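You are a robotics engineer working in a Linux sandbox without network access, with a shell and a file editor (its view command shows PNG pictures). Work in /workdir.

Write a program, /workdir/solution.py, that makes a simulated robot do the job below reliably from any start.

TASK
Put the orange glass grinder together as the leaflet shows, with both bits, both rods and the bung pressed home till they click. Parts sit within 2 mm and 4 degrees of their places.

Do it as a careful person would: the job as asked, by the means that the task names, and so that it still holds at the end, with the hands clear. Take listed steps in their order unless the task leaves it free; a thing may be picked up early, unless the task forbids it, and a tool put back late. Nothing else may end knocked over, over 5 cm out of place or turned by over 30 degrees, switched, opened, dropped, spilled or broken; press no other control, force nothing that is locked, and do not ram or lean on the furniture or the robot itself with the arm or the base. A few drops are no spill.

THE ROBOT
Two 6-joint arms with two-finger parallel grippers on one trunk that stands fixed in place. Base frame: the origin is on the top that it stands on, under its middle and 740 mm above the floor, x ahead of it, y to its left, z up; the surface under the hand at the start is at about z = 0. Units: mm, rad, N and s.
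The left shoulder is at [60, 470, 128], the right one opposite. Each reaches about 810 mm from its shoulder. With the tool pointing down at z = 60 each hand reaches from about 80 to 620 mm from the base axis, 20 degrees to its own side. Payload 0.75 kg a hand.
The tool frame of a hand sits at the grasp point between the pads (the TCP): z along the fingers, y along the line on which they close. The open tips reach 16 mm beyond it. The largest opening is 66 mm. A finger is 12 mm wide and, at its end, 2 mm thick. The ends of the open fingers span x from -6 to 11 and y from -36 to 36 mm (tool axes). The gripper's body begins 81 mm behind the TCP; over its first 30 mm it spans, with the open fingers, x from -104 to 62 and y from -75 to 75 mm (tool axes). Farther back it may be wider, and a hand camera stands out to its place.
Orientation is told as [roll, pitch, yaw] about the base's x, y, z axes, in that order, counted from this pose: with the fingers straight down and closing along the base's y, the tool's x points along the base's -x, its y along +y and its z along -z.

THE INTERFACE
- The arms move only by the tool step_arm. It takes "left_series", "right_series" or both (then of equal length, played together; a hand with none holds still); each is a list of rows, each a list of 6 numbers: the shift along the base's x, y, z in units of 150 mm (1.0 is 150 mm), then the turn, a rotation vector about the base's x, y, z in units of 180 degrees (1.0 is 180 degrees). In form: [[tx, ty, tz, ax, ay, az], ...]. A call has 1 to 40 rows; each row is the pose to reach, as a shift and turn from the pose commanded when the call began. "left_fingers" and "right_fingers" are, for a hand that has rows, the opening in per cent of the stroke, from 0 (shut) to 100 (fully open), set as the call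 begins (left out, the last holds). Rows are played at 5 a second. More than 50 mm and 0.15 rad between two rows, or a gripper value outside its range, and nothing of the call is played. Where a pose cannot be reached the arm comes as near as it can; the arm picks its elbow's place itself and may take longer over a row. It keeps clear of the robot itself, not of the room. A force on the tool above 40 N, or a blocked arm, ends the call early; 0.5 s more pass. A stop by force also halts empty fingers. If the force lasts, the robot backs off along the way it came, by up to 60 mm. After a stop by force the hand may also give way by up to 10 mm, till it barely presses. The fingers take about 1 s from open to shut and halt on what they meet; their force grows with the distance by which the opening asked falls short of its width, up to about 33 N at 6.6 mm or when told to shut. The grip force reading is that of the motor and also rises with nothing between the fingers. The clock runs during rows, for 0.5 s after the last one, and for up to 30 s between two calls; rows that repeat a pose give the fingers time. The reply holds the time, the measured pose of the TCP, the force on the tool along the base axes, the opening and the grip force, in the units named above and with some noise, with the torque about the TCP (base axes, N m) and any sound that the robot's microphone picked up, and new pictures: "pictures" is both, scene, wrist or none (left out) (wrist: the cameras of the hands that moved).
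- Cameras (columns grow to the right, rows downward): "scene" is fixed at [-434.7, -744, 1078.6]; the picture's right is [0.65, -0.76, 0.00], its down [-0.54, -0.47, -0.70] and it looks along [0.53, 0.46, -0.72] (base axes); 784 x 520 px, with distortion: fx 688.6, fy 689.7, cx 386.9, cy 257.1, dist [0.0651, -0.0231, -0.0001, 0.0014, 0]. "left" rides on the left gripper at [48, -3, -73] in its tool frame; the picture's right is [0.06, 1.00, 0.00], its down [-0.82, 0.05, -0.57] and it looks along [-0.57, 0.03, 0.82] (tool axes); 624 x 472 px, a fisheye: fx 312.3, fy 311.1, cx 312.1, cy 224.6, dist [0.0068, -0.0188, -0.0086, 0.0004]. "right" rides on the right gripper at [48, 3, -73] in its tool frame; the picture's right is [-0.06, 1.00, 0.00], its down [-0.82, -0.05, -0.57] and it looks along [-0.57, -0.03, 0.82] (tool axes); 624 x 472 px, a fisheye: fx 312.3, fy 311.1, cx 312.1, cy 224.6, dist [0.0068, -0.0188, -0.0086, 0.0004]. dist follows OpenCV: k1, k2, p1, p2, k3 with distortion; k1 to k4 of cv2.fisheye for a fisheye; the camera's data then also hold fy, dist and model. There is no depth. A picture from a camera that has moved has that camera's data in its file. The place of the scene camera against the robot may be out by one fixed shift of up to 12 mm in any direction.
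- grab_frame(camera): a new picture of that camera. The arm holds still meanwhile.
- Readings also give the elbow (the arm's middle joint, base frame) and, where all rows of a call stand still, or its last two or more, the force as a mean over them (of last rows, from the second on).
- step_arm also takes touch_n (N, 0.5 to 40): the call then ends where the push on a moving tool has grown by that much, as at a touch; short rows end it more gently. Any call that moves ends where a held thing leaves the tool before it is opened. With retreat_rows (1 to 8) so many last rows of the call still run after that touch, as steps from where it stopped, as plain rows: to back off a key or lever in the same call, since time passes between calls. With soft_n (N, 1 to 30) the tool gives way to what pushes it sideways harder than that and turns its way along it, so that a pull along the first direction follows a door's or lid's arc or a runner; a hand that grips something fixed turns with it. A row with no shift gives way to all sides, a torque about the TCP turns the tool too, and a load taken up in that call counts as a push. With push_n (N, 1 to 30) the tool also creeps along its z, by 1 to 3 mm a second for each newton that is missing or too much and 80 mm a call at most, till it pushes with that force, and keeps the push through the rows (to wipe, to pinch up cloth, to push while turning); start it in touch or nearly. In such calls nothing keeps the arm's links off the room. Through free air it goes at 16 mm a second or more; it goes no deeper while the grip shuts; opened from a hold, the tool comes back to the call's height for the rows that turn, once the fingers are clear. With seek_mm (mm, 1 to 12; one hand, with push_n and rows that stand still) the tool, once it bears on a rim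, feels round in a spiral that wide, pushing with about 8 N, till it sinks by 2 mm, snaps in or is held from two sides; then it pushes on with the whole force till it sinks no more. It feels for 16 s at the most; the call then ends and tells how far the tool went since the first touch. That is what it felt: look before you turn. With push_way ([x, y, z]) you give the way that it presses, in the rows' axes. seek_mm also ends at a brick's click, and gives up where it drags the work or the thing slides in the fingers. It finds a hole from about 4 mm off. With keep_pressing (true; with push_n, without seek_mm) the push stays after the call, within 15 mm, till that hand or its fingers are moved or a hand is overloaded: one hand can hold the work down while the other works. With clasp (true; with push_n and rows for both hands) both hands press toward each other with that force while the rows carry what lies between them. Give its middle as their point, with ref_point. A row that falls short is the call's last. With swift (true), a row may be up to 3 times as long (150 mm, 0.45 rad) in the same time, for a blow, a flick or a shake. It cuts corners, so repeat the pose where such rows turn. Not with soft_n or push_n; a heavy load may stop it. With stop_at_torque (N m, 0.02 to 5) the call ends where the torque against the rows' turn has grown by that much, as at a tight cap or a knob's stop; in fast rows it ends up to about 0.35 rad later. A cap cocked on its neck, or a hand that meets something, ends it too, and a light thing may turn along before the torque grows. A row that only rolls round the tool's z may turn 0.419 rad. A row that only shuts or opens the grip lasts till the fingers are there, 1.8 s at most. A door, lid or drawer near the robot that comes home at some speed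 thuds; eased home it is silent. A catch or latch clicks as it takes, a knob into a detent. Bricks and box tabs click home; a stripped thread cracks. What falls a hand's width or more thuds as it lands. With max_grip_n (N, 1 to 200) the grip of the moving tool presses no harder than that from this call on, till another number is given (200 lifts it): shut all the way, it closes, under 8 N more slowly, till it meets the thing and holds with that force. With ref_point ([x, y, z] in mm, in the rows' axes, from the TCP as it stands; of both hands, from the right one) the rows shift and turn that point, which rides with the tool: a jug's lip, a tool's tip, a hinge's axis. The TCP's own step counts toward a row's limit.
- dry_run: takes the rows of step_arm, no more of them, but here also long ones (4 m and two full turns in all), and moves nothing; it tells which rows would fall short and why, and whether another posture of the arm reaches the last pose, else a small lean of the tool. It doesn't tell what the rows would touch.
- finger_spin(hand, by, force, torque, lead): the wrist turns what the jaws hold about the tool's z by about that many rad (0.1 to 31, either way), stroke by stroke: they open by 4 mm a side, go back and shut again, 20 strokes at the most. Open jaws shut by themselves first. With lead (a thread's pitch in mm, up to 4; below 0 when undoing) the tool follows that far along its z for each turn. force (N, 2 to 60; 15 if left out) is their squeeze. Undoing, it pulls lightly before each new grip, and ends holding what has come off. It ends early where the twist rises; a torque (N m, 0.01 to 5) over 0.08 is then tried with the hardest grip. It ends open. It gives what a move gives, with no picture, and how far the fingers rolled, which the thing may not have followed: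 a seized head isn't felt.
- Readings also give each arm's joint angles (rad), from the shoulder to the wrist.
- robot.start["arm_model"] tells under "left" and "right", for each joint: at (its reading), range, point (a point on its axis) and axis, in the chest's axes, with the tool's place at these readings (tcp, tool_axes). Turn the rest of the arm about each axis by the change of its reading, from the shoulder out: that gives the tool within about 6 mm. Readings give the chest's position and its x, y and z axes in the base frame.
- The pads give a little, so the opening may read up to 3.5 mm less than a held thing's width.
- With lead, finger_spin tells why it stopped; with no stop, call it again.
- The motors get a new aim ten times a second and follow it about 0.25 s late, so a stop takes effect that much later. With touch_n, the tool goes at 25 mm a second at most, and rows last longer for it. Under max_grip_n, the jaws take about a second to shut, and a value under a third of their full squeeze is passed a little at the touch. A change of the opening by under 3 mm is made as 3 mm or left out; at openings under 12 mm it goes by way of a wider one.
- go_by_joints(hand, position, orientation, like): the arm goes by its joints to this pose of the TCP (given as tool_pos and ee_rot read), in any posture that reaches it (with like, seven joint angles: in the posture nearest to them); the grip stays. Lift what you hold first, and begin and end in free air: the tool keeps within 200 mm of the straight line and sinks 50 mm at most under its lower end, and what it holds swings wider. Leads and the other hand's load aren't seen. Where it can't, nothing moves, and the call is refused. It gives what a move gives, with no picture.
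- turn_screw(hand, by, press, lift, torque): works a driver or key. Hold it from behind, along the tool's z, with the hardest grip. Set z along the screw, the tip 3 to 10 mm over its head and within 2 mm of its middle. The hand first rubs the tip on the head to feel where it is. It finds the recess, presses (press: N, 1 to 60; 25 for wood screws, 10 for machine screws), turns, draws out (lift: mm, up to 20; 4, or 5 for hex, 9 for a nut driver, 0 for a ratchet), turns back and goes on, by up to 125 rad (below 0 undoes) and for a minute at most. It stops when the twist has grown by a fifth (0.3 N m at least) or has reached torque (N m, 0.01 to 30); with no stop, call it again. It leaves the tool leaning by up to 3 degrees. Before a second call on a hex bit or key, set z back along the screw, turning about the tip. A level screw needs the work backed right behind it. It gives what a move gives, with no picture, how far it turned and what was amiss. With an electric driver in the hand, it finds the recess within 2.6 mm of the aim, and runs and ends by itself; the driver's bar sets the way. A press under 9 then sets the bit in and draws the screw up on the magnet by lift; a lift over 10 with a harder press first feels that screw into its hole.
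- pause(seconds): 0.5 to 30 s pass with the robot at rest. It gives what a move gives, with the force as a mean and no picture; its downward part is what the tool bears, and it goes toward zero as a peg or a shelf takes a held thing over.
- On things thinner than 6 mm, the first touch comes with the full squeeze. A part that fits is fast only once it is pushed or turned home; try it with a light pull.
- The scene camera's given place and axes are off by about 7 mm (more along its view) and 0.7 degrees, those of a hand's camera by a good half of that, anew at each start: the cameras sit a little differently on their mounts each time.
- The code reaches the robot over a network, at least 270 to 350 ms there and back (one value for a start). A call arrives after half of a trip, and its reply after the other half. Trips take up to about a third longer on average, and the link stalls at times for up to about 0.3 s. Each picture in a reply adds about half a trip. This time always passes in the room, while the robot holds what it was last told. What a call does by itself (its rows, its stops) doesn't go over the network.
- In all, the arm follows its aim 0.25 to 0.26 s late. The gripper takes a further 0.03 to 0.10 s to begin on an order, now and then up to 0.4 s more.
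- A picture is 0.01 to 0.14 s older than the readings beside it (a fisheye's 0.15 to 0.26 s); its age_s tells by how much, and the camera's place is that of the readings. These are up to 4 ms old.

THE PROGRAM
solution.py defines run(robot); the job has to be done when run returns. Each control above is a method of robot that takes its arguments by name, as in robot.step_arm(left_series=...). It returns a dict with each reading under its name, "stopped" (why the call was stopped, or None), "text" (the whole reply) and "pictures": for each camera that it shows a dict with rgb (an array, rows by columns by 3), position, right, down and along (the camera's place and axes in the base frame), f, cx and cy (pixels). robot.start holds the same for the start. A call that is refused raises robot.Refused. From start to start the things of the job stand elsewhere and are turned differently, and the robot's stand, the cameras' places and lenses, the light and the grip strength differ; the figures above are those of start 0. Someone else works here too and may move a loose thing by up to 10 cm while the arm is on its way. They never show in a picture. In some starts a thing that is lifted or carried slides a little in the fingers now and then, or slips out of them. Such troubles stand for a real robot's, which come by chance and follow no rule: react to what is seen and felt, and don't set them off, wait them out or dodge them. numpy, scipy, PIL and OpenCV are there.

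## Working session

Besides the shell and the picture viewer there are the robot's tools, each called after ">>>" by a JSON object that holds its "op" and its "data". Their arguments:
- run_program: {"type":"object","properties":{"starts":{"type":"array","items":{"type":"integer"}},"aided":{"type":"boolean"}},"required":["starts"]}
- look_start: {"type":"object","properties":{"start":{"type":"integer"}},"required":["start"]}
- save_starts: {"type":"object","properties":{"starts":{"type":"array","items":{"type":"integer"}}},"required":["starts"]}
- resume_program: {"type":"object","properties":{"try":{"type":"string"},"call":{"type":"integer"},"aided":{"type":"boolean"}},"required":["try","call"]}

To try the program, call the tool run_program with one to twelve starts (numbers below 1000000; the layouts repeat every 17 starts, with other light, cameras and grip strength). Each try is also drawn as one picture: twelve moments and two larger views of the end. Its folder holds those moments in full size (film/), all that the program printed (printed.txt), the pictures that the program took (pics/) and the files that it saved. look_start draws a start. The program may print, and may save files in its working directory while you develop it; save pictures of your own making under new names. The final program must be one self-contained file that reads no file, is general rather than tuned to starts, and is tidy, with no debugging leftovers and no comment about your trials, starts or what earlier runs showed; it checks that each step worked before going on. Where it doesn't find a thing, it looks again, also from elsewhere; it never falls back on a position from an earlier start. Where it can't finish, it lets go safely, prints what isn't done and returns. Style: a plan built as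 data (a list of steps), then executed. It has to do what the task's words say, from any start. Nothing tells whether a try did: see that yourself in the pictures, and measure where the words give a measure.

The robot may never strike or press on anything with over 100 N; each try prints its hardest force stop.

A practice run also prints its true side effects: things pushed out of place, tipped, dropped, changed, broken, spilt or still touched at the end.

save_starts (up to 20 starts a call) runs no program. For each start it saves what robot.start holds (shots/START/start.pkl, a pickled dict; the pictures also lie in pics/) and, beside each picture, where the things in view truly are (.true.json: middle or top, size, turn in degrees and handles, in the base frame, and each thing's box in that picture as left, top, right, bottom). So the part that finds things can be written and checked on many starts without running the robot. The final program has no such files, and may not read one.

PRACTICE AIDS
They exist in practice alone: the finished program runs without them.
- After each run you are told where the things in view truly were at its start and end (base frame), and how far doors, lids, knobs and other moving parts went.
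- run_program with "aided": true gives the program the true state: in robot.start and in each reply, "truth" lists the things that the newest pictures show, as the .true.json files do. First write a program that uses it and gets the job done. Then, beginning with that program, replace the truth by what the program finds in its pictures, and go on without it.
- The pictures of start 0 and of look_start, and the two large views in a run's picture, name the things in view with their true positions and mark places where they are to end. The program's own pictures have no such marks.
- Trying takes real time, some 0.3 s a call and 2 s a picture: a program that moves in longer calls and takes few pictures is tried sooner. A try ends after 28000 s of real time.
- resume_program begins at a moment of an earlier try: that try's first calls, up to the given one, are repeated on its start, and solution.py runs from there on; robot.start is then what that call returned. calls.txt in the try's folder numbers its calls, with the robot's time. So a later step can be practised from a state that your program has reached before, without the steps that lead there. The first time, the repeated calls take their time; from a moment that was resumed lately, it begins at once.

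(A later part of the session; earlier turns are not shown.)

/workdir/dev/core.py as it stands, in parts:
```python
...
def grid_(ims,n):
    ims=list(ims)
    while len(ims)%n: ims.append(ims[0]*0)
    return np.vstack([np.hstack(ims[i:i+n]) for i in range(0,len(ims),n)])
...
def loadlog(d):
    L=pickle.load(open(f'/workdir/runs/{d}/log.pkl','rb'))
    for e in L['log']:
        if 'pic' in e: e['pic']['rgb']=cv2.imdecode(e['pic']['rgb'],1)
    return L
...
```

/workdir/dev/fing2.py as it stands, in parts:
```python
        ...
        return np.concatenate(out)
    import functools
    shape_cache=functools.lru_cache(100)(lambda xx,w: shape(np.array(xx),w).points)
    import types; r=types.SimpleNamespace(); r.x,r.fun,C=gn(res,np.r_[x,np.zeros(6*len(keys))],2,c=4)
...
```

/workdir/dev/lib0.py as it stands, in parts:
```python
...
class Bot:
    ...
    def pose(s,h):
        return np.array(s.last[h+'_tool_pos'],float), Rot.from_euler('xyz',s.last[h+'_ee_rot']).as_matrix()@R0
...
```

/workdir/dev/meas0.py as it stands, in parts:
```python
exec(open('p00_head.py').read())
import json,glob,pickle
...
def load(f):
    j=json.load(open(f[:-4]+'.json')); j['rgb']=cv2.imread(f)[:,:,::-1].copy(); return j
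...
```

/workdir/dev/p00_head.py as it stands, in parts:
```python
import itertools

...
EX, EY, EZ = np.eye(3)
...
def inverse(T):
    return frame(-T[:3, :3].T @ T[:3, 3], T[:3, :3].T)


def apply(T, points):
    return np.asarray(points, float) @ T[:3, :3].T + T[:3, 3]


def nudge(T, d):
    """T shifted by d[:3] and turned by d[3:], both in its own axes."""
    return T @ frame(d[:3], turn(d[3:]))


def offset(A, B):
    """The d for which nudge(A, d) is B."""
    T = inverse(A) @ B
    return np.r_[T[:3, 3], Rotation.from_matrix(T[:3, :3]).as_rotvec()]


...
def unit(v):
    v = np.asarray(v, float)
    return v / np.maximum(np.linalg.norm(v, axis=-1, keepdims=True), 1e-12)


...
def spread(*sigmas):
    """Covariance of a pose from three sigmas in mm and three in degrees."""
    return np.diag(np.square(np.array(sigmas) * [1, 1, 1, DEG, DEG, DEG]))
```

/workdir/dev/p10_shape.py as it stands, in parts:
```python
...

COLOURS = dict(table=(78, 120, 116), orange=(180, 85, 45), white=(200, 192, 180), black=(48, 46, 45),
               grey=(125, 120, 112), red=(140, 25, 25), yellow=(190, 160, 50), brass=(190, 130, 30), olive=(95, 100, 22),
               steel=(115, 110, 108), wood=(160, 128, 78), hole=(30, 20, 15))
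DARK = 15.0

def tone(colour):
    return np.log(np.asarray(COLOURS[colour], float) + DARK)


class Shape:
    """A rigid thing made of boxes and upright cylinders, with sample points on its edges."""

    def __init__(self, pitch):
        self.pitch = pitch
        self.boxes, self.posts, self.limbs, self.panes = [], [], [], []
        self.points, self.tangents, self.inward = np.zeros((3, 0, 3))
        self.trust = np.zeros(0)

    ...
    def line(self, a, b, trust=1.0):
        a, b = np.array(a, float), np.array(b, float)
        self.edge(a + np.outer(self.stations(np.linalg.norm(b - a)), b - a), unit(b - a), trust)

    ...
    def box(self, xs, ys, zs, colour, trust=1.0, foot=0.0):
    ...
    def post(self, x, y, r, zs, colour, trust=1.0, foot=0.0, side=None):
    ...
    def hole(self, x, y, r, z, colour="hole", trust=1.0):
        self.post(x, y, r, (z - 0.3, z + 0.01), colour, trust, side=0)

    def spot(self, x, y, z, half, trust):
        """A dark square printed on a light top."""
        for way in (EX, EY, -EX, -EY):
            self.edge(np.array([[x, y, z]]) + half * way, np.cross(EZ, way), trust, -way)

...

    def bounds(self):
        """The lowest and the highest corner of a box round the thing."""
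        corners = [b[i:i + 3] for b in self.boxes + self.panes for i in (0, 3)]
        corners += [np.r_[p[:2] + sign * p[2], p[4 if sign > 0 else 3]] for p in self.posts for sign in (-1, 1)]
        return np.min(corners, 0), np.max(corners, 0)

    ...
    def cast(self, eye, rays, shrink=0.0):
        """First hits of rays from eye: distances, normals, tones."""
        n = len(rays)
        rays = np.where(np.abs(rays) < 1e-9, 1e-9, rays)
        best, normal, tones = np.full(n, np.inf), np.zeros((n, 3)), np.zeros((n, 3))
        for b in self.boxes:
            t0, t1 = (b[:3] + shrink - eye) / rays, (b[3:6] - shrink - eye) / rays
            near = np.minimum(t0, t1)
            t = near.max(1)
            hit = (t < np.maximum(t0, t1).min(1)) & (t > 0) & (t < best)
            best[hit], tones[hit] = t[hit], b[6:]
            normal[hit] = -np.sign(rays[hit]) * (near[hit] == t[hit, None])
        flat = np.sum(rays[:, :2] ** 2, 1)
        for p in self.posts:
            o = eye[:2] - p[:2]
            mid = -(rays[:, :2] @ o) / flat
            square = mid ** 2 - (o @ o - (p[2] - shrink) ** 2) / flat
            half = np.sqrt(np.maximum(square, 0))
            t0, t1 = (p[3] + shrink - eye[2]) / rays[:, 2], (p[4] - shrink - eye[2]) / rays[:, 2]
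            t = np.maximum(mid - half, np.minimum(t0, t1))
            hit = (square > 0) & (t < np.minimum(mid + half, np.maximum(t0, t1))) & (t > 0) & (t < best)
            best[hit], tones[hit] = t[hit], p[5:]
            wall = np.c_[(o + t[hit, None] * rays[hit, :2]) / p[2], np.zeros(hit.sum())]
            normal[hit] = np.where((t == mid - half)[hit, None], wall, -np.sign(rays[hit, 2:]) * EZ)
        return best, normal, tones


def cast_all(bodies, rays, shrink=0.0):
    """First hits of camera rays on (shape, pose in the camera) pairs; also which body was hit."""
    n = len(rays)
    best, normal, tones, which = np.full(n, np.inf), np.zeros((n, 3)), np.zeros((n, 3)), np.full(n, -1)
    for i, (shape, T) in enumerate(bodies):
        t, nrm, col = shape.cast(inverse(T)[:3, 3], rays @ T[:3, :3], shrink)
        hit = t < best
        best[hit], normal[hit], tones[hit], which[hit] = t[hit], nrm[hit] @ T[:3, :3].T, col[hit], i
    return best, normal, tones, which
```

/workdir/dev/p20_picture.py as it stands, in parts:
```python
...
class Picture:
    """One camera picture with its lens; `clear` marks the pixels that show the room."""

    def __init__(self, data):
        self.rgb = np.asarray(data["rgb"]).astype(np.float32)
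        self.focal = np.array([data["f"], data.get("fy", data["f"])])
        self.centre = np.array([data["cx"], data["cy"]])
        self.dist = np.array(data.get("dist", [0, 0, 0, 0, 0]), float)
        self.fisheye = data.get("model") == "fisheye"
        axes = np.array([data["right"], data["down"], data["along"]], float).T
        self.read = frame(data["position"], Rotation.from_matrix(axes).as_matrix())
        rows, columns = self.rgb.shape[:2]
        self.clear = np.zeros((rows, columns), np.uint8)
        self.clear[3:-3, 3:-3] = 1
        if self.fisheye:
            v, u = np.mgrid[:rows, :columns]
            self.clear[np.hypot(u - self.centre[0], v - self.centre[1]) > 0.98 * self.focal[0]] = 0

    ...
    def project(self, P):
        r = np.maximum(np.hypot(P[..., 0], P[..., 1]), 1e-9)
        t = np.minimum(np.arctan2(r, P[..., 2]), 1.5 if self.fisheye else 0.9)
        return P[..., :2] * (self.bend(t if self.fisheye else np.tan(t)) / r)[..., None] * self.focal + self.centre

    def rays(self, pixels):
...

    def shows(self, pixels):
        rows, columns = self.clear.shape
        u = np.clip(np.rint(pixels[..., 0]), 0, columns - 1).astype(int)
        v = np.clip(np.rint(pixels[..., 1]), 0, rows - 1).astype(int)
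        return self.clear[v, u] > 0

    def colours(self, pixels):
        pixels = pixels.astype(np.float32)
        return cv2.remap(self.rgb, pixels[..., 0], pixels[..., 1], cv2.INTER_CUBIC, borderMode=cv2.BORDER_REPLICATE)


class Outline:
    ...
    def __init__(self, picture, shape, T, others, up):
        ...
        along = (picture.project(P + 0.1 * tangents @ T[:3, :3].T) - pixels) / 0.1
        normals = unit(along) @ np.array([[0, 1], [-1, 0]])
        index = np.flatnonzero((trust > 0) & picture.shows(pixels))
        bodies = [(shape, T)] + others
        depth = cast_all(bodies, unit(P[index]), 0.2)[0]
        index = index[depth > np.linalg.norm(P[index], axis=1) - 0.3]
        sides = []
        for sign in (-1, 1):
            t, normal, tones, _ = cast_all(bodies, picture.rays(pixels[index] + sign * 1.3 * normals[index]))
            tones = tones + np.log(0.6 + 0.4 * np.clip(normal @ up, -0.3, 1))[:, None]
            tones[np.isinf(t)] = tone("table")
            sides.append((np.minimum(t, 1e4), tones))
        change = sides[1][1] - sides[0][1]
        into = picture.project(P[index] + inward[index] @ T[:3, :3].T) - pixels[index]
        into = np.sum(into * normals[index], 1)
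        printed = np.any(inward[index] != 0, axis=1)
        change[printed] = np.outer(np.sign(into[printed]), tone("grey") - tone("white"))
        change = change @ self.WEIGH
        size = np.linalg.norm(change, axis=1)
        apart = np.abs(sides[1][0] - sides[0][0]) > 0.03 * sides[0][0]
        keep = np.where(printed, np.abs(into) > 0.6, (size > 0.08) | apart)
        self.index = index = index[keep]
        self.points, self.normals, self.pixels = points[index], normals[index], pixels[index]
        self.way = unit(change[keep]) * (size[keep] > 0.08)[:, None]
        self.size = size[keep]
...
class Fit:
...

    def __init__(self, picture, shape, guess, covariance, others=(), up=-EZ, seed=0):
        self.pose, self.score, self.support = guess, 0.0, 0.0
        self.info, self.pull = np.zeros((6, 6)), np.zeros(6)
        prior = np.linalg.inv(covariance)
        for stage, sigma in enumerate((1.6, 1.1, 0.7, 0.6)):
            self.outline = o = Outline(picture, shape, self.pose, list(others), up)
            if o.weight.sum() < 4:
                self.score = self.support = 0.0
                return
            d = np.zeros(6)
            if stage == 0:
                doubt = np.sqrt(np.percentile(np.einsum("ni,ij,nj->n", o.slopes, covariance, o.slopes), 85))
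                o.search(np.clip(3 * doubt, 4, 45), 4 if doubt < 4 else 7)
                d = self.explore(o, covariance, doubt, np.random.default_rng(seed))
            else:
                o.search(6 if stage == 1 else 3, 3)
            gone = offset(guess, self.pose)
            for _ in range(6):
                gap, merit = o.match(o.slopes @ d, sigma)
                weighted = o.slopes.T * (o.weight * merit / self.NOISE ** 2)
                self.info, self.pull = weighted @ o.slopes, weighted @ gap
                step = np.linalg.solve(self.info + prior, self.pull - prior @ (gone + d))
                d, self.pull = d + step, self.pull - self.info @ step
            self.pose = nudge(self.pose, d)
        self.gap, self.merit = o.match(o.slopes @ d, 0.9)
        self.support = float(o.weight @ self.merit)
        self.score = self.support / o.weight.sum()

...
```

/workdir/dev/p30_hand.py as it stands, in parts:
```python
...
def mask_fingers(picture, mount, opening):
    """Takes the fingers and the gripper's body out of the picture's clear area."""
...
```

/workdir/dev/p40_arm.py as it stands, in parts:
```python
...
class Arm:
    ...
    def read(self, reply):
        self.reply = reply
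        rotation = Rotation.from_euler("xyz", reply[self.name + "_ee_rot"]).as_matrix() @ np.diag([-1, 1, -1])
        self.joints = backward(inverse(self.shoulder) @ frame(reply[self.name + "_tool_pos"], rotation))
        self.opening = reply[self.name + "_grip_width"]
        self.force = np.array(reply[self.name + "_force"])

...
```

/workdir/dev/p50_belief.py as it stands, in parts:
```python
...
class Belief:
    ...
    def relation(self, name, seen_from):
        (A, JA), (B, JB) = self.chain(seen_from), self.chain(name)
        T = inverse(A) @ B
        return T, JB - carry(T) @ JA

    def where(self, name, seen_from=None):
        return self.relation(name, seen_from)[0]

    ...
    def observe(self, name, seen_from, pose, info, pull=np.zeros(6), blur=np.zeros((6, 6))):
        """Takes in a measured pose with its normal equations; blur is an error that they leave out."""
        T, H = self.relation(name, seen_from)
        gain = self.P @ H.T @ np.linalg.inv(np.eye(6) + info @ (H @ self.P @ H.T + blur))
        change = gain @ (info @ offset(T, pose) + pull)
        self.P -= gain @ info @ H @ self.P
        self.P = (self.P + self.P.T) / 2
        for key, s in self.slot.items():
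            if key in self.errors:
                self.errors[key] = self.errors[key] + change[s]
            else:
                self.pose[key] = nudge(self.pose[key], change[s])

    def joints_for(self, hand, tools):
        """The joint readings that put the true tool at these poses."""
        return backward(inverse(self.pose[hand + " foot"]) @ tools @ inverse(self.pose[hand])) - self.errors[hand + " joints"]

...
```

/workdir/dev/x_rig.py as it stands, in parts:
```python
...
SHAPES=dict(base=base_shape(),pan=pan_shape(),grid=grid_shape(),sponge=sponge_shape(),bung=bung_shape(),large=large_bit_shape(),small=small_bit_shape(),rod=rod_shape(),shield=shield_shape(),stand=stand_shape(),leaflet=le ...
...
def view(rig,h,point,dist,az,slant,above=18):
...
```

```bash
cd /workdir/dev; export OMP_NUM_THREADS=1; python fing2.py
```

```text
[ 45.79   3.   -70.92] [0.37 0.5  0.24]
0  [  8.11   0.22  16.87  -1.94  -0.2   15.74  15.93  20.26 -25.   -25.42   6.44 -48.    24.   -42.  ] 0.44936329319539325
1  [  8.11   0.22  16.9   -1.95  -0.2   15.76  15.9   20.26 -25.   -25.46   6.45 -48.    24.   -42.  ] 0.42550977731127654
2  [  8.07   0.22  16.99  -1.99  -0.2   15.85  15.87  20.3  -25.   -25.54   6.46 -48.    24.   -42.  ] 0.4256522172157156
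3  [  8.04   0.24  17.04  -2.    -0.2   15.86  15.85  20.33 -25.   -25.55   6.46 -48.    24.   -42.  ] 0.36477913647411675
4  [  8.04   0.24  17.05  -2.    -0.2   15.86  15.86  20.33 -25.   -25.55   6.46 -48.    24.   -42.  ] 0.3647514472192244
[-0.04  0.07 -0.48 -0.01  0.01  0.02] [2.87 2.31 5.22 0.18 0.4  0.28] [9.97 5.43 9.63 0.47 1.45 0.93]
[[ 0.48 -0.43 -9.63 -0.16 -0.23  0.18]
 [-0.35  1.07  5.23 -0.29 -0.03 -0.3 ]]
[0.9  0.9  0.96 0.96 0.94 0.97 0.92 0.96 0.93 0.94 0.92 0.95 0.92 0.89 0.95 0.95 0.86 0.89 0.92 0.92 0.92 0.97 0.98 0.93 0.96 0.95 0.97 0.94 0.93 0.92 0.92 0.95 0.85 0.94 0.98 0.98 0.97 0.96 0.94
 0.97 0.97 0.97 0.97 0.95]
[0.6  0.04 0.76 0.6  0.02 0.75 0.53 0.38 0.01 0.8  0.08 0.01 9.   9.   0.6  0.03 0.75 0.   0.   0.  ]
```

```bash
cd /workdir/dev; export OMP_NUM_THREADS=1; sed -i 's/^TIP_NEAR, TIP_FAR, BACK, FAR = .*/TIP_NEAR, TIP_FAR, BACK, FAR = (8.04, 0.24, 17.05), (-2.0, -0.2, 15.86), (15.86, 20.33, -25), (-25.55, 6.46, -48)/' p30_hand.py
cat > p15_parts.py <<'E'


# ------------------------------------------------------------------ the things of the job

TOP, STAND_TOP = 72.0, 18.0  # heights of the motor base's top and of the stand
LEDGE, PLATE = 18.5, 6.6  # height of the pan's ledges, thickness of the grid
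SHAFT, SOCKET_X, SOCKET_Y = (0, 5), 60, 78


def base_shape():
    s = Shape(4.0)
    s.box((-84.7, 84.7), (-94.8, 94.8), (5, TOP), "orange", foot=0.3)
    for k in (1, -1):
        s.box((k * 69, k * 75.8), (-30, 0), (TOP, TOP + 5.9), "orange", foot=0.5)
        s.box((-15, 15), (k * 69 - 15, k * 75.8 - 15), (TOP, TOP + 5.9), "orange", foot=0.5)
        s.hole(k * SOCKET_X, SOCKET_Y, 5.65, TOP)
    s.post(*SHAFT, 5.95, (TOP, TOP + 21.5), "steel", foot=0.5)
    s.post(*SHAFT, 4, (TOP, TOP + 52.5), "steel", trust=0.3, side=1)
    return s


def pan_shape():
    s = Shape(3.0)
    s.box((-67.9, 67.9), (-67.9, 67.9), (0, 3.6), "black", trust=0, foot=0.3)
    for k in (1, -1):
        s.box((k * 65.15, k * 67.9), (-67.9, 67.9), (0, 25.3), "black")
        s.box((-67.9, 67.9), (k * 65.15, k * 67.9), (0, 25.3), "black")
        s.box((k * 59.3, k * 65.15), (-65.15, 65.15), (3.6, LEDGE), "black", foot=0.5)
        s.line((-65, k * 65.15, 3.6), (65, k * 65.15, 3.6), 0.5)
    s.post(0, 20, 9.4, (3.6, 16), "black", foot=0.5)
    s.hole(0, 20, 7.1, 16)
    return s


def grid_shape():
    s = Shape(3.0)
    s.box((-64.2, 64.2), (-64.2, 9.4), (0, PLATE), "white", foot=0.3)
    s.box((-64.2, 64.2), (44.6, 64.2), (0, PLATE), "white", foot=0.3)
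    for k in (1, -1):
        s.box((k * 10.6, k * 64.2), (9.4, 30.4), (0, PLATE), "white", foot=0.3)
        s.box((k * 13.6, k * 64.2), (30.4, 44.6), (0, PLATE), "white", foot=0.3)
        s.box((k * 59.6, k * 62.8), (-44.8, 44.8), (PLATE, 22.5), "white")
    s.hole(36, -40, 5.95, PLATE)
    for i, j in itertools.product(range(-6, 7), repeat=2):
        if not (abs(i) <= 1 <= j <= 5 or abs(i) == 2 and 3 <= j <= 5 or 3 <= i <= 5 and -5 <= j <= -4):
            s.spot(9 * i, 9 * j, PLATE + 0.18, 2.95, 0.5)
    return s


def sponge_shape():
    s = Shape(1.5)
    s.box((-12, 12), (-5.2, 5.2), (0, 46), "yellow", trust=0.5, foot=0.5)
    s.box((-13, 13), (-6.5, 6.5), (1.5, 44.5), "yellow", foot=1)
    return s


def bung_shape():
    s = Shape(1.5)
    s.post(0, 0, 4.2, (0, 1.2), "red", trust=0, foot=0.3)
    s.post(0, 0, 5.4, (1.2, 7), "red", trust=0, foot=0.5, side=0.5)
    s.post(0, 0, 11, (7, 17.4), "red", foot=1)
    s.post(0, 0, 9.7, (17.4, 19), "red", trust=0.5, side=0)
    return s


def large_bit_shape():
    s = Shape(1.5)
    s.post(0, 0, 9.45, (0, 2), "olive", trust=0.3, foot=1, side=1)
    s.post(0, 0, 9.45, (2, 16.8), "grit")
    s.post(0, 0, 9.45, (16.8, 21.98), "olive", trust=0, side=1)
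    s.hole(0, 0, 9.45, 21.98, "brass")
    s.hole(0, 0, 4.3, 22)
    return s


def small_bit_shape():
    s = Shape(1.5)
    s.post(0, 0, 7.05, (0, 14), "olive", trust=0, foot=1, side=1)
    s.hole(0, 0, 7.05, 14, "brass")
    s.post(0, 0, 2.9, (15.9, 28.6), "grit", foot=0.5)
    return s


def rod_shape():
    s = Shape(1.5)
    s.post(0, 0, 5, (1.5, 14), "steel", trust=0, foot=0.3, side=1)
    s.post(0, 0, 3.5, (0, 1.5), "steel", trust=0, foot=0.3)
    s.post(0, 0, 7.95, (14, 24), "black", foot=1)
    s.post(0, 0, 4.97, (24, 71.5), "steel", trust=0, foot=0.5, side=1)
    s.post(0, 0, 3.3, (71.5, 75), "steel", trust=0.5, side=0)
    return s


def shield_shape():
    s = Shape(2.0)
    for k in (1, -1):
        s.post(k * SOCKET_X, 0, 8.8, (0, 32), "black", foot=1)
        s.hole(k * SOCKET_X, 0, 5.6, 32, trust=0.3)
    s.box((-51.9, 51.9), (-2.5, 2.5), (95, 102), "black", foot=1)
    s.panes.append(np.array([-52, -2, 0, 52, 2, 96]))
    return s


def stand_shape():
    s = Shape(3.0)
    s.box((-169.6, 169.6), (-29.8, 29.8), (0, STAND_TOP - 0.4), "wood", foot=0.3)
    for x in (40, 90, 140):
        s.hole(x, 0, 5.9, STAND_TOP - 0.3)
    for x in (-140, -20):
        s.post(x, 0, 4.5, (STAND_TOP, 32), "wood", trust=0.3)
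    return s


def leaflet_shape():
    """The sheet and its prop, in the axes of the leaning sheet."""
    s = Shape(8.0)
    s.box((-210, 210), (-2, 0), (0, 297), "white", foot=1)
    s.panes.append(np.array([-210, 0, -90, 210, 170, 297]))
    return s
E
sed -i 's/grey=(125, 120, 112),/grey=(125, 120, 112), grit=(126, 122, 108),/' p10_shape.py
python replay0.py | cut -c1-150 | head -30
cat > col.py <<'E'
from core import *
exec(open('x_rig.py').read())
F=[f for f in pickle.load(open('fits0.pkl','rb')) if f['score']>.5]
logs={}; tabs={}; D={}
def table_colour(p):
    c=p.rgb[p.clear>0][::7]; t=c[(c[:,1]>1.2*c[:,0]+3)&(c[:,2]>1.15*c[:,0])]
    return t
for st in sorted({f['st'] for f in F}):
    L=loadlog(f'007_start{st}')
    for h in('left','right'):
        ts=[]
        for e in L['log']:
            if e['h']==h:
                p=Picture(e['pic']); mask_fingers(p,e['M'],66); t=table_colour(p); e['p']=p; e['t']=np.median(t,0)
                if e['tag']=='survey': ts.append(np.median(t,0))
        tabs[h]=np.median(ts,0); print(st,h,tabs[h],np.array([e['t'][1] for e in L['log'] if e['h']==h]).astype(int))
    for f in F:
        if f['st']!=st: continue
        e=L['log'][f['i']]; p=e['p']; sh=SHAPES[f['n'].rstrip('12')]
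        lo,hi=sh.bounds(); px=p.project(apply(f['T'],lo+(hi-lo)*np.random.rand(300,3))); px=px[p.shows(px)]
        t,nrm,tones,_=cast_all([(sh,f['T'])],p.rays(px),0.7); c=p.colours(px[None])[0]*np.array(COLOURS['table'])/tabs[e['h']]
        for k in COLOURS:
            m=np.isfinite(t)&(np.abs(tones-tone(k)).sum(1)<1e-6); top=nrm@f['T'][:3,2]>.5
            for tp in(0,1): D.setdefault((k,tp),[]).append(c[m&(top==tp)])
    for e in L['log']:
        t=table_colour(e['p'])[::50]; D.setdefault(('table',1),[]).append(t*np.array(COLOURS['table'])/tabs[e['h']])
for k,v in sorted(D.items()):
    v=np.concatenate(v)
    if len(v)>20:
        l=np.log(np.maximum(v,0)+DARK); a=l[:,0]-l[:,1]; b=l[:,1]-l[:,2]; m=l.mean(1)
        print(k,len(v),np.median(v,0).astype(int),'r-g',np.percentile(a,[15,50,85]),'g-b',np.percentile(b,[15,50,85]),'lum',np.percentile(m,[15,50,85]))
E
python col.py
```

```text
0 5 base z -0.46 [-0.1 -0.   0.4  0.3 -1.1  3.2] [ 0.6 -0.3  1.6 -2.  -2.5 -0.3]
    base 0.77/80 0.12/10 0.23/22 0.19/36 0.36/15 0.56/103 0.74/64 0.53/18 0.51/17 0.76/30 0.23/16 0.26/18 0.18/21 0.22/27 0.59/116 0.24/79
    grid 0.76/17 0.31/113 0.37/121 0.21/18 0.26/62 0.19/30 0.86/149 0.40/90
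    stand 0.78/108 0.78/136 0.52/75 0.83/46 0.87/70 0.79/210 0.73/211 0.74/122 0.68/136 0.76/116 0.17/12 0.19/14
    pan 0.72/23 0.71/187 0.73/162 0.52/64 0.23/10 0.74/407 0.71/369 0.72/58 0.69/55
    shield 0.88/13 0.59/84 0.68/128 0.72/188 0.70/191 0.73/156
    sponge 0.23/28 0.35/18
    large 0.09/9
    small 0.24/17
    bung 0.73/55 0.12/10
    rod1 0.72/58 0.60/33 0.67/16 0.67/33
    rod2 0.72/45 0.62/34 0.65/28
1 4 base z -0.49 [ 0.2  0.   0.4 -0.7  1.8 -1. ] [ 0.3  0.1 -0.4 -0.8 -0.2  2.4]
    base 0.66/87 0.79/53 0.79/63 0.65/141 0.61/73 0.67/31 0.54/33 0.66/128 0.57/142 0.63/104 0.80/40 0.77/13 0.76/42 0.64/211
    grid 0.88/339 0.89/260 0.83/34 0.90/237 0.89/118
    stand 0.57/83 0.75/116 0.77/126 0.77/106 0.70/91 0.85/89 0.77/222 0.54/97 0.75/144 0.74/171 0.84/194 0.81/19 0.89/24
    pan 0.59/183 0.67/163 0.66/21 0.78/437 0.69/366 0.74/23 0.74/155
    shield 0.56/81 0.58/42 0.72/184 0.68/182 0.68/142
    sponge 0.62/56 0.60/60 0.64/26 0.66/26 0.72/58
    large 0.67/67 0.57/58
    small 0.71/32 0.68/23 0.73/50 0.51/31
    bung 0.64/8 0.79/23 0.86/11 0.85/55 0.69/14 0.80/24
    rod1 0.70/56 0.63/34 0.68/16 0.66/27 0.70/34
    rod2 0.74/45 0.63/33 0.72/30 0.69/31
2 5 base z -0.21 [ 0.6  0.1  0.1 -2.  -0.4  2.6] [ 0.8  0.6 -0.3 -2.7 -0.9  0.1]
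3 5 base z -0.48 [ 0.5  0.   0.2 -1.6 -0.2 -2.6] [-0.4  0.   0.3  2.  -0.8 -1. ]
4 4 base z -0.17 [ 0.3  0.4  0.2 -1.2  1.3  1.6] [-0.3 -0.2  0.3  1.  -0.6 -0.3]
5 5 base z -0.31 [ 0.3 -0.1 -0.4 -1.1  0.5 -0.7] [-0.2 -0.4  0.3  1.1 -1.8 -3. ]
6 5 base z -0.3 [ 0.6 -0.2 -0.2 -1.8 -0.5 -0.4] [-0.5  0.7  0.2  1.7  0.1 -1.2]
7 5 base z -0.36 [-0.4  0.2 -0.   0.8 -2.3 -1. ] [ 0.4  0.5 -0.2 -1.3  2.2  2.1]
0 left [ 78. 110. 101.] [113 103 111 110 107 108 109  92  97  99 111 104]
0 right [ 75. 106.  98.] [106 117 112  99 106 105 101  92  97  97  98  97 107 106]
1 left [ 70. 101.  97.] [103 106  97 100 101  84 102  95 101 107  97  94]
1 right [ 90. 132. 127.] [132 142 137 107 127 115 118 112  95 118 123 116 116 113]
2 left [ 98. 145. 138.] [145 144 149 127 149 131 135 129 142 123 124 128 133]
2 right [ 99. 142. 135.] [134 144 136 142 146 126 140 120 121 122 130 145]Traceback (most recent call last):
  File "/workdir/dev/col.py", line 21, in <module>
    t,nrm,tones,_=cast_all([(sh,f['T'])],p.rays(px),0.7); c=p.colours(px[None])[0]*np.array(COLOURS['table'])/tabs[e['h']]
                                                            ~~~~~~~~~^^^^^^^^^^
  File "/workdir/dev/p20_picture.py", line 51, in colours
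    return cv2.remap(self.rgb, pixels[..., 0], pixels[..., 1], cv2.INTER_CUBIC, borderMode=cv2.BORDER_REPLICATE)
           ~~~~~~~~~^^^^^^^^^^^^^^^^^^^^^^^^^^^^^^^^^^^^^^^^^^^^^^^^^^^^^^^^^^^^^^^^^^^^^^^^^^^^^^^^^^^^^^^^^^^^
cv2.error: OpenCV(4.12.0) /io/opencv/modules/imgproc/src/imgwarp.cpp:1703: error: (-215:Assertion failed) !_map1.empty() in function 'remap'
```

```bash
cd /workdir/dev; export OMP_NUM_THREADS=1; sed -i 's/px=px\[p.shows(px)\]$/px=px[p.shows(px)]\n        if not len(px): continue/; s/; print(st,h,tabs\[h\].*$/; print(tabs[h].astype(int),end=" ")/' col.py; python col.py; python - <<'E'
from core import *
L=loadlog('007_start0'); L2=loadlog('007_start8')
cv2.imwrite('../tmp/a.png',cv2.resize(grid_([cv2.convertScaleAbs(e['pic']['rgb'][:,:,::-1],alpha=1.2) for e in L['log']+L2['log'] if e['tag']=='survey'],5),None,fx=.6,fy=.6,interpolation=cv2.INTER_AREA))
E
```

```text
[ 78 110 101] [ 75 106  98] [ 70 101  97] [ 90 132 127] [ 98 145 138] [ 99 142 135] [ 81 120 115] [ 81 115 107] [ 84 133 135] [ 71 108 107] [110 160 149] [101 143 132] [ 74 111 108] [ 76 113 108] [ 68 102  99] [ 89 135 131] [ 82 127 130] [ 84 134 140] [ 75 111 111] [ 77 115 115] [ 90 134 132] [ 85 128 127] [ 81 127 122] [ 70 101  94] ('black', 0) 10284 [27 27 24] r-g [-0.09 -0.01  0.08] g-b [0.01 0.06 0.16] lum [3.5  3.72 3.99]
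('black', 1) 18644 [57 59 57] r-g [-0.04 -0.02  0.01] g-b [0.01 0.03 0.07] lum [3.95 4.29 4.48]
('brass', 0) 657 [107  87  32] r-g [0.11 0.17 0.2 ] g-b [0.65 0.81 0.89] lum [4.23 4.43 4.82]
('brass', 1) 5165 [102  81  28] r-g [0.12 0.22 0.24] g-b [0.52 0.88 0.99] lum [4.14 4.38 4.81]
('grit', 0) 4229 [64 69 60] r-g [-0.08 -0.05 -0.02] g-b [0.09 0.11 0.13] lum [4.14 4.37 4.62]
('grit', 1) 799 [66 71 47] r-g [-0.1  -0.02  0.02] g-b [0.1  0.28 0.6 ] lum [4.04 4.33 5.  ]
('hole', 0) 141 [49 45 32] r-g [-0.04  0.12  0.22] g-b [0.04 0.27 0.4 ] lum [3.55 4.08 4.58]
('hole', 1) 1566 [21 20 12] r-g [-0.09  0.03  0.21] g-b [0.03 0.16 0.49] lum [3.04 3.5  4.1 ]
('olive', 0) 3697 [49 55 15] r-g [-0.14 -0.09  0.04] g-b [0.63 0.84 0.94] lum [3.81 3.95 4.15]
('olive', 1) 104 [54 58 48] r-g [-0.08 -0.05 -0.03] g-b [0.1  0.13 0.24] lum [3.96 4.22 4.4 ]
('orange', 0) 5603 [102  54  26] r-g [0.41 0.54 0.58] g-b [0.32 0.51 0.59] lum [4.   4.24 4.37]
('orange', 1) 11632 [166  90  54] r-g [0.48 0.53 0.59] g-b [0.34 0.42 0.52] lum [4.57 4.7  4.83]
('red', 0) 3197 [64 18 13] r-g [0.59 0.88 0.98] g-b [0.08 0.14 0.18] lum [3.57 3.75 4.12]
('red', 1) 4241 [124  37  30] r-g [0.86 0.98 1.09] g-b [0.1  0.14 0.18] lum [4.07 4.25 4.38]
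('steel', 0) 16192 [76 80 70] r-g [-0.14 -0.02  0.13] g-b [0.05 0.1  0.28] lum [4.38 4.5  4.65]
('steel', 1) 1295 [85 88 83] r-g [-0.14 -0.03  0.01] g-b [0.04 0.06 0.09] lum [4.45 4.6  4.83]
('table', 1) 77040 [ 75 114 110] r-g [-0.39 -0.36 -0.34] g-b [0.02 0.03 0.04] lum [4.58 4.73 4.83]
('white', 0) 1434 [108 106  92] r-g [-0.05 -0.    0.02] g-b [0.09 0.11 0.13] lum [4.51 4.76 5.08]
('white', 1) 11227 [160 160 145] r-g [-0.01  0.    0.01] g-b [0.08 0.09 0.1 ] lum [4.85 5.14 5.28]
('wood', 0) 2435 [81 72 48] r-g [0.04 0.09 0.12] g-b [0.21 0.32 0.35] lum [4.13 4.4  4.6 ]
('wood', 1) 30042 [136 116  82] r-g [0.03 0.13 0.16] g-b [0.19 0.32 0.35] lum [4.57 4.82 4.97]
('yellow', 0) 8861 [94 87 26] r-g [0.04 0.07 0.09] g-b [0.84 0.9  0.95] lum [4.19 4.35 4.52]
('yellow', 1) 2556 [161 142  47] r-g [0.09 0.11 0.13] g-b [0.89 0.92 0.96] lum [4.62 4.79 4.9 ]
```

View /workdir/tmp/a.png

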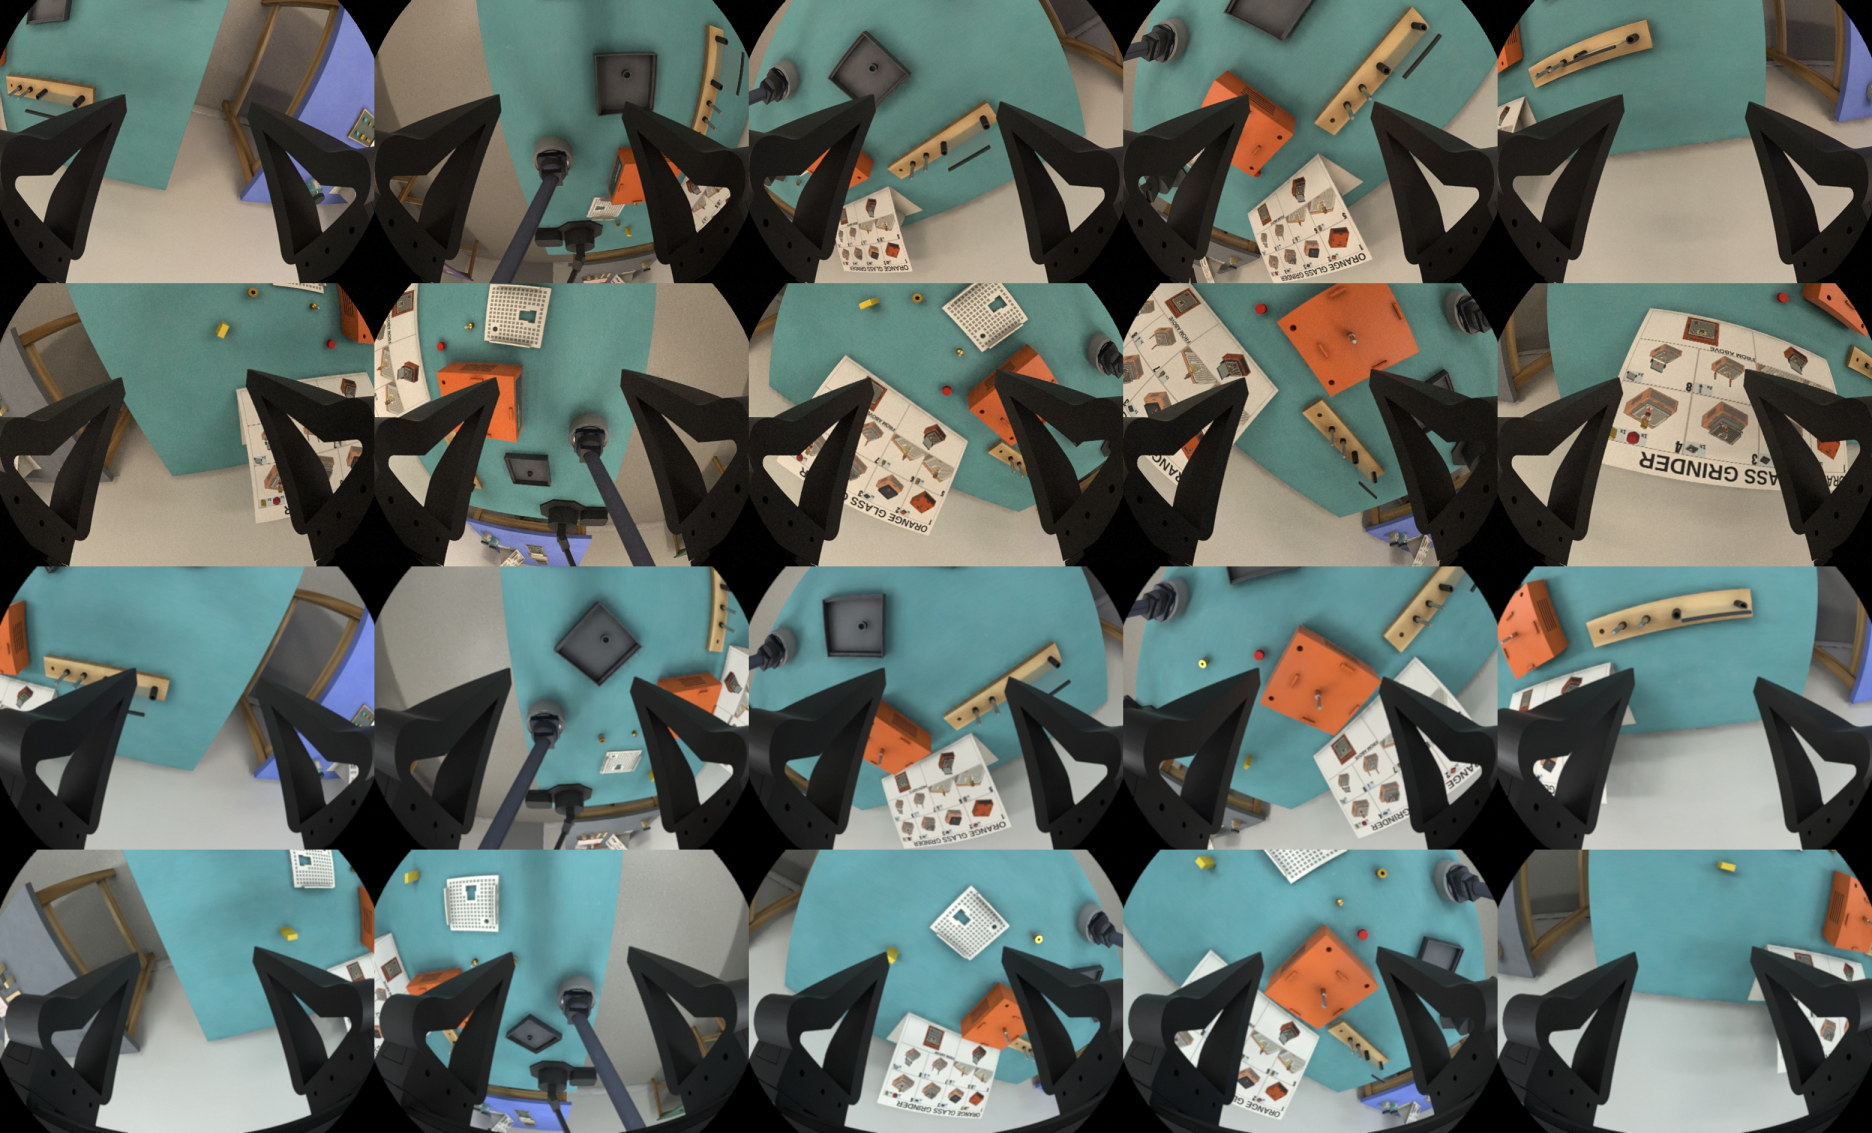

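```bash
cd /workdir/dev; export OMP_NUM_THREADS=1; python - <<'E'
s=open('p10_shape.py').read()
a=s.index('COLOURS = '); b=s.index('class Shape:')
s=s[:a]+'''# Colours of lit tops, and by what factors they may look darker or lighter.
COLOURS = dict(table=(75, 114, 110, 0.4, 1.5), orange=(166, 90, 52, 0.35, 1.5), white=(160, 160, 145, 0.48, 1.8),
               black=(52, 53, 50, 0.0, 1.55), grey=(100, 100, 90, 0.5, 2.5), grit=(85, 90, 78, 0.4, 2.5),
               red=(124, 36, 29, 0.3, 1.7), yellow=(161, 145, 47, 0.35, 1.6), brass=(130, 102, 33, 0.5, 1.9),
               olive=(55, 58, 16, 0.5, 2.6), steel=(85, 90, 82, 0.4, 2.2), wood=(136, 116, 82, 0.45, 1.6),
               hole=(21, 20, 14, 0.0, 2.5))
NAMES, DARK = list(COLOURS), 15.0
TONES = np.log(np.array([c[:3] for c in COLOURS.values()]) + DARK)


'''+s[b:]
s=s.replace('tone(colour)','NAMES.index(colour)')
s=s.replace('"""First hits of rays from eye: distances, normals, tones."""','"""First hits of rays from eye: distances, normals, colour numbers."""')
s=s.replace('best, normal, tones = np.full(n, np.inf), np.zeros((n, 3)), np.zeros((n, 3))','best, normal, colour = np.full(n, np.inf), np.zeros((n, 3)), np.zeros(n, int)')
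s=s.replace('best[hit], tones[hit] = t[hit], b[6:]','best[hit], colour[hit] = t[hit], b[6]').replace('best[hit], tones[hit] = t[hit], p[5:]','best[hit], colour[hit] = t[hit], p[5]').replace('return best, normal, tones\n','return best, normal, colour\n')
a=s.index('def cast_all')
s=s[:a]+'''def cast_all(bodies, rays, shrink=0.0):
    """First hits of camera rays on (shape, pose in the camera) pairs; a miss has the table's colour."""
    n = len(rays)
    best, normal, colour = np.full(n, np.inf), np.zeros((n, 3)), np.zeros(n, int)
    for shape, T in bodies:
        low, high = shape.bounds
        middle = apply(T, (low + high) / 2)
        near = np.flatnonzero(middle @ middle - np.maximum(rays @ middle, 0) ** 2 < np.sum((high - low + 2 - 2 * shrink) ** 2) / 4)
        if len(near):
            t, normals, colours = shape.cast(inverse(T)[:3, 3], rays[near] @ T[:3, :3], shrink)
            hit = t < best[near]
            best[near[hit]], normal[near[hit]], colour[near[hit]] = t[hit], normals[hit] @ T[:3, :3].T, colours[hit]
    return best, normal, colour
'''
s=s.replace('''    def bounds(self):''','''    @functools.cached_property
    def bounds(self):''')
open('p10_shape.py','w').write(s)
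s=open('p00_head.py').read().replace('import itertools','import functools\nimport itertools'); open('p00_head.py','w').write(s)
s=open('p60_room.py').read().replace('.bounds()','.bounds'); open('p60_room.py','w').write(s)
s=open('p20_picture.py').read()
s=s.replace('''            t, normal, tones, _ = cast_all(bodies, picture.rays(pixels[index] + sign * 1.3 * normals[index]))
            tones = tones + np.log(0.6 + 0.4 * np.clip(normal @ up, -0.3, 1))[:, None]
            tones[np.isinf(t)] = tone("table")
            sides.append((np.minimum(t, 1e4), tones))
''','''            t, normal, colour = cast_all(bodies, picture.rays(pixels[index] + sign * 1.3 * normals[index]))
            shade = np.where(np.isinf(t), 0, np.log(0.6 + 0.4 * np.clip(normal @ up, -0.3, 1)))
            sides.append((np.minimum(t, 1e4), TONES[colour] + shade[:, None]))
''').replace('tone("grey") - tone("white")','TONES[NAMES.index("grey")] - TONES[NAMES.index("white")]')
s=s.replace('''    def __init__(self, data):
        self.rgb = np.asarray(data["rgb"]).astype(np.float32)
''','''    def __init__(self, data, gain=1.0):
        self.rgb = (np.asarray(data["rgb"]) * np.float32(gain)).astype(np.float32)
        self.maps = {}
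''')
s=s.replace('''    def shows(self, pixels):
        rows, columns = self.clear.shape
        u = np.clip(np.rint(pixels[..., 0]), 0, columns - 1).astype(int)
        v = np.clip(np.rint(pixels[..., 1]), 0, rows - 1).astype(int)
        return self.clear[v, u] > 0
''','''    def cells(self, pixels):
        rows, columns = self.clear.shape
        return np.clip(pixels[..., 1] + 0.5, 0, rows - 1).astype(int), np.clip(pixels[..., 0] + 0.5, 0, columns - 1).astype(int)

    def shows(self, pixels):
        return self.clear[self.cells(pixels)] > 0

    def likeness(self, colour):
        """How much each pixel looks like that colour, from 0 to 1."""
        if colour not in self.maps:
            *rgb, darkest, lightest = COLOURS[colour]
            seen = cv2.GaussianBlur(self.rgb, (3, 3), 0.7)
            level = np.clip(seen @ np.ones(3, np.float32) / sum(rgb), darkest, lightest)
            miss = np.log((seen + DARK) / (level[..., None] * np.float32(rgb) + DARK))
            miss = np.square(miss @ np.float32([[1 / 0.15, 0, 2], [-1 / 0.15, 1 / 0.2, 2], [0, -1 / 0.2, 2]])) @ np.ones(3, np.float32)
            self.maps[colour] = 1 / (1 + miss ** 2)
        return self.maps[colour]
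''')
s=s.replace('''    def __init__(self, picture, shape, guess, covariance, others=(), up=-EZ, seed=0):''','''    def __init__(self, picture, shape, guess, covariance, others=(), up=-EZ, slack=None, seed=0):''')
s=s.replace('''            if stage == 0:
                doubt =''','''            if stage == 0:
                if slack:
                    covariance = np.linalg.inv(prior + o.slopes.T @ o.slopes / (6 * len(o.slopes) * slack ** 2) * 6)
                doubt =''').replace("(6 * len(o.slopes) * slack ** 2) * 6","(len(o.slopes) * slack ** 2) * 3")
s+='''

class Patch:
    """Points on a body with their colours, and points just beside it that should lack these colours."""

    SPOTS = np.sin(np.random.default_rng(0).uniform(-1.9, 1.9, (420, 3)))

    def __init__(self, picture, shape, T, others=()):
        self.picture, self.pose = picture, T
        low, high = shape.bounds
        rim = np.clip(0.05 * max(high - low), 2.5, 12)
        rays = unit(apply(T, (low + high) / 2 + self.SPOTS * ((high - low) / 2 + rim)))
        depth, _, colour = cast_all([(shape, T)], rays)
        beside = np.isinf(depth)
        depth = np.where(beside, cast_all([(shape, T)], rays, -rim)[0], depth)
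        behind, _, backdrop = cast_all(others, rays)
        self.own = [NAMES[i] for i in np.unique(colour[~beside]) if np.mean(colour[~beside] == i) > 0.12]
        keep = np.isfinite(depth) & (depth < behind + rim * beside)
        keep &= ~beside | ~np.isin(backdrop, [NAMES.index(c) for c in self.own])
        self.share = np.sum(keep & ~beside) / max(1, np.sum(~beside))
        self.points = apply(inverse(T), rays[keep] * depth[keep, None])
        self.colour = np.where(beside, -1, colour)[keep]
        self.colour[(self.points[:, 2] > 130) & beside[keep]] = -2

    def judge(self, nudges):
        """For each nudge: its merit, how well the colours agree, and the share of the body in view."""
        R = self.pose[:3, :3] @ Rotation.from_rotvec(nudges[:, 3:]).as_matrix()
        P = self.points @ R.transpose(0, 2, 1) + apply(self.pose, nudges[:, :3])[:, None]
        v, u = self.picture.cells(self.picture.project(P.astype(np.float32)))
        shown, fits = self.picture.clear[v, u], np.zeros(u.shape)
        inside, beside = self.colour >= 0, self.colour == -1
        for i in np.unique(self.colour[inside]):
            fits[:, self.colour == i] = self.picture.likeness(NAMES[i])[v[:, self.colour == i], u[:, self.colour == i]]
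        for colour in self.own:
            fits[:, beside] = np.maximum(fits[:, beside], self.picture.likeness(colour)[v[:, beside], u[:, beside]])
        good, bad = (fits * shown) @ inside, (fits * shown) @ beside
        merit = (good - 0.45 * (shown @ inside.astype(float))) / (1 + inside.sum()) - 0.5 * bad / (1 + beside.sum())
        agreement = good / (1 + shown @ inside.astype(float)) * (1 - bad / (1 + shown @ beside.astype(float)))
        return merit, agreement, self.share * (shown @ inside.astype(float)) / (1 + inside.sum())

    def rate(self):
        return [float(v[0]) for v in self.judge(np.zeros((1, 6)))]

    def search(self, covariance, rounds=6):
        """The pose of most merit among many drawn from the covariance and then drawn closer together."""
        rng, root = np.random.default_rng(0), np.linalg.cholesky(covariance)
        draws, scatter = 1.3 * rng.standard_normal((300, 6)), 0.6
        draws[0] = 0
        for _ in range(rounds):
            value = self.judge(draws @ root.T)[0] - 0.002 * np.sum(draws ** 2, 1)
            best = draws[np.argsort(-value)[:6]]
            draws = np.vstack([best, np.repeat(best, 18, 0) + scatter * rng.standard_normal((108, 6)) * rng.random((108, 1))])
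            scatter *= 0.65
        return nudge(self.pose, root @ best[0])
'''
open('p20_picture.py','w').write(s)
s=open('p50_belief.py').read()
a=s.index('        T, H = self.relation(name, seen_from)\n        gain'); b=s.index('    def joints_for')
s=s[:a]+'''        done = np.zeros(len(self.P))
        for _ in range(2):
            T, H = self.relation(name, seen_from)
            gain = self.P @ H.T @ np.linalg.inv(np.eye(6) + info @ (H @ self.P @ H.T + blur))
            change = gain @ (info @ (offset(T, pose) + H @ done) + pull) - done
            done += change
            for key, s in self.slot.items():
                if key in self.errors:
                    self.errors[key] = self.errors[key] + change[s]
                else:
                    self.pose[key] = nudge(self.pose[key], change[s])
        self.P -= gain @ info @ H @ self.P
        self.P = (self.P + self.P.T) / 2

    def surprise(self, name, seen_from, pose, info, pull, blur):
        """Chi-square of such a measurement against what is believed."""
        T, H = self.relation(name, seen_from)
        noise = np.linalg.inv(info + np.linalg.inv(spread(50, 50, 50, 60, 60, 60)))
        miss = offset(T, pose) + noise @ pull
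        return float(miss @ np.linalg.solve(H @ self.P @ H.T + blur + noise, miss))

'''+s[b:]
open('p50_belief.py','w').write(s)
E
cat p20_picture.py | sed -n 150,175p
```

```text
    NOISE = 0.55

    def __init__(self, picture, shape, guess, covariance, others=(), up=-EZ, slack=None, seed=0):
        self.pose, self.score, self.support = guess, 0.0, 0.0
        self.info, self.pull = np.zeros((6, 6)), np.zeros(6)
        prior = np.linalg.inv(covariance)
        for stage, sigma in enumerate((1.6, 1.1, 0.7, 0.6)):
            self.outline = o = Outline(picture, shape, self.pose, list(others), up)
            if o.weight.sum() < 4:
                self.score = self.support = 0.0
                return
            d = np.zeros(6)
            if stage == 0:
                if slack:
                    covariance = np.linalg.inv(prior + o.slopes.T @ o.slopes / (len(o.slopes) * slack ** 2) * 3)
                doubt = np.sqrt(np.percentile(np.einsum("ni,ij,nj->n", o.slopes, covariance, o.slopes), 85))
                o.search(np.clip(3 * doubt, 4, 45), 4 if doubt < 4 else 7)
                d = self.explore(o, covariance, doubt, np.random.default_rng(seed))
            else:
                o.search(6 if stage == 1 else 3, 3)
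            gone = offset(guess, self.pose)
            for _ in range(6):
                gap, merit = o.match(o.slopes @ d, sigma)
                weighted = o.slopes.T * (o.weight * merit / self.NOISE ** 2)
                self.info, self.pull = weighted @ o.slopes, weighted @ gap
                step = np.linalg.solve(self.info + prior, self.pull - prior @ (gone + d))
```

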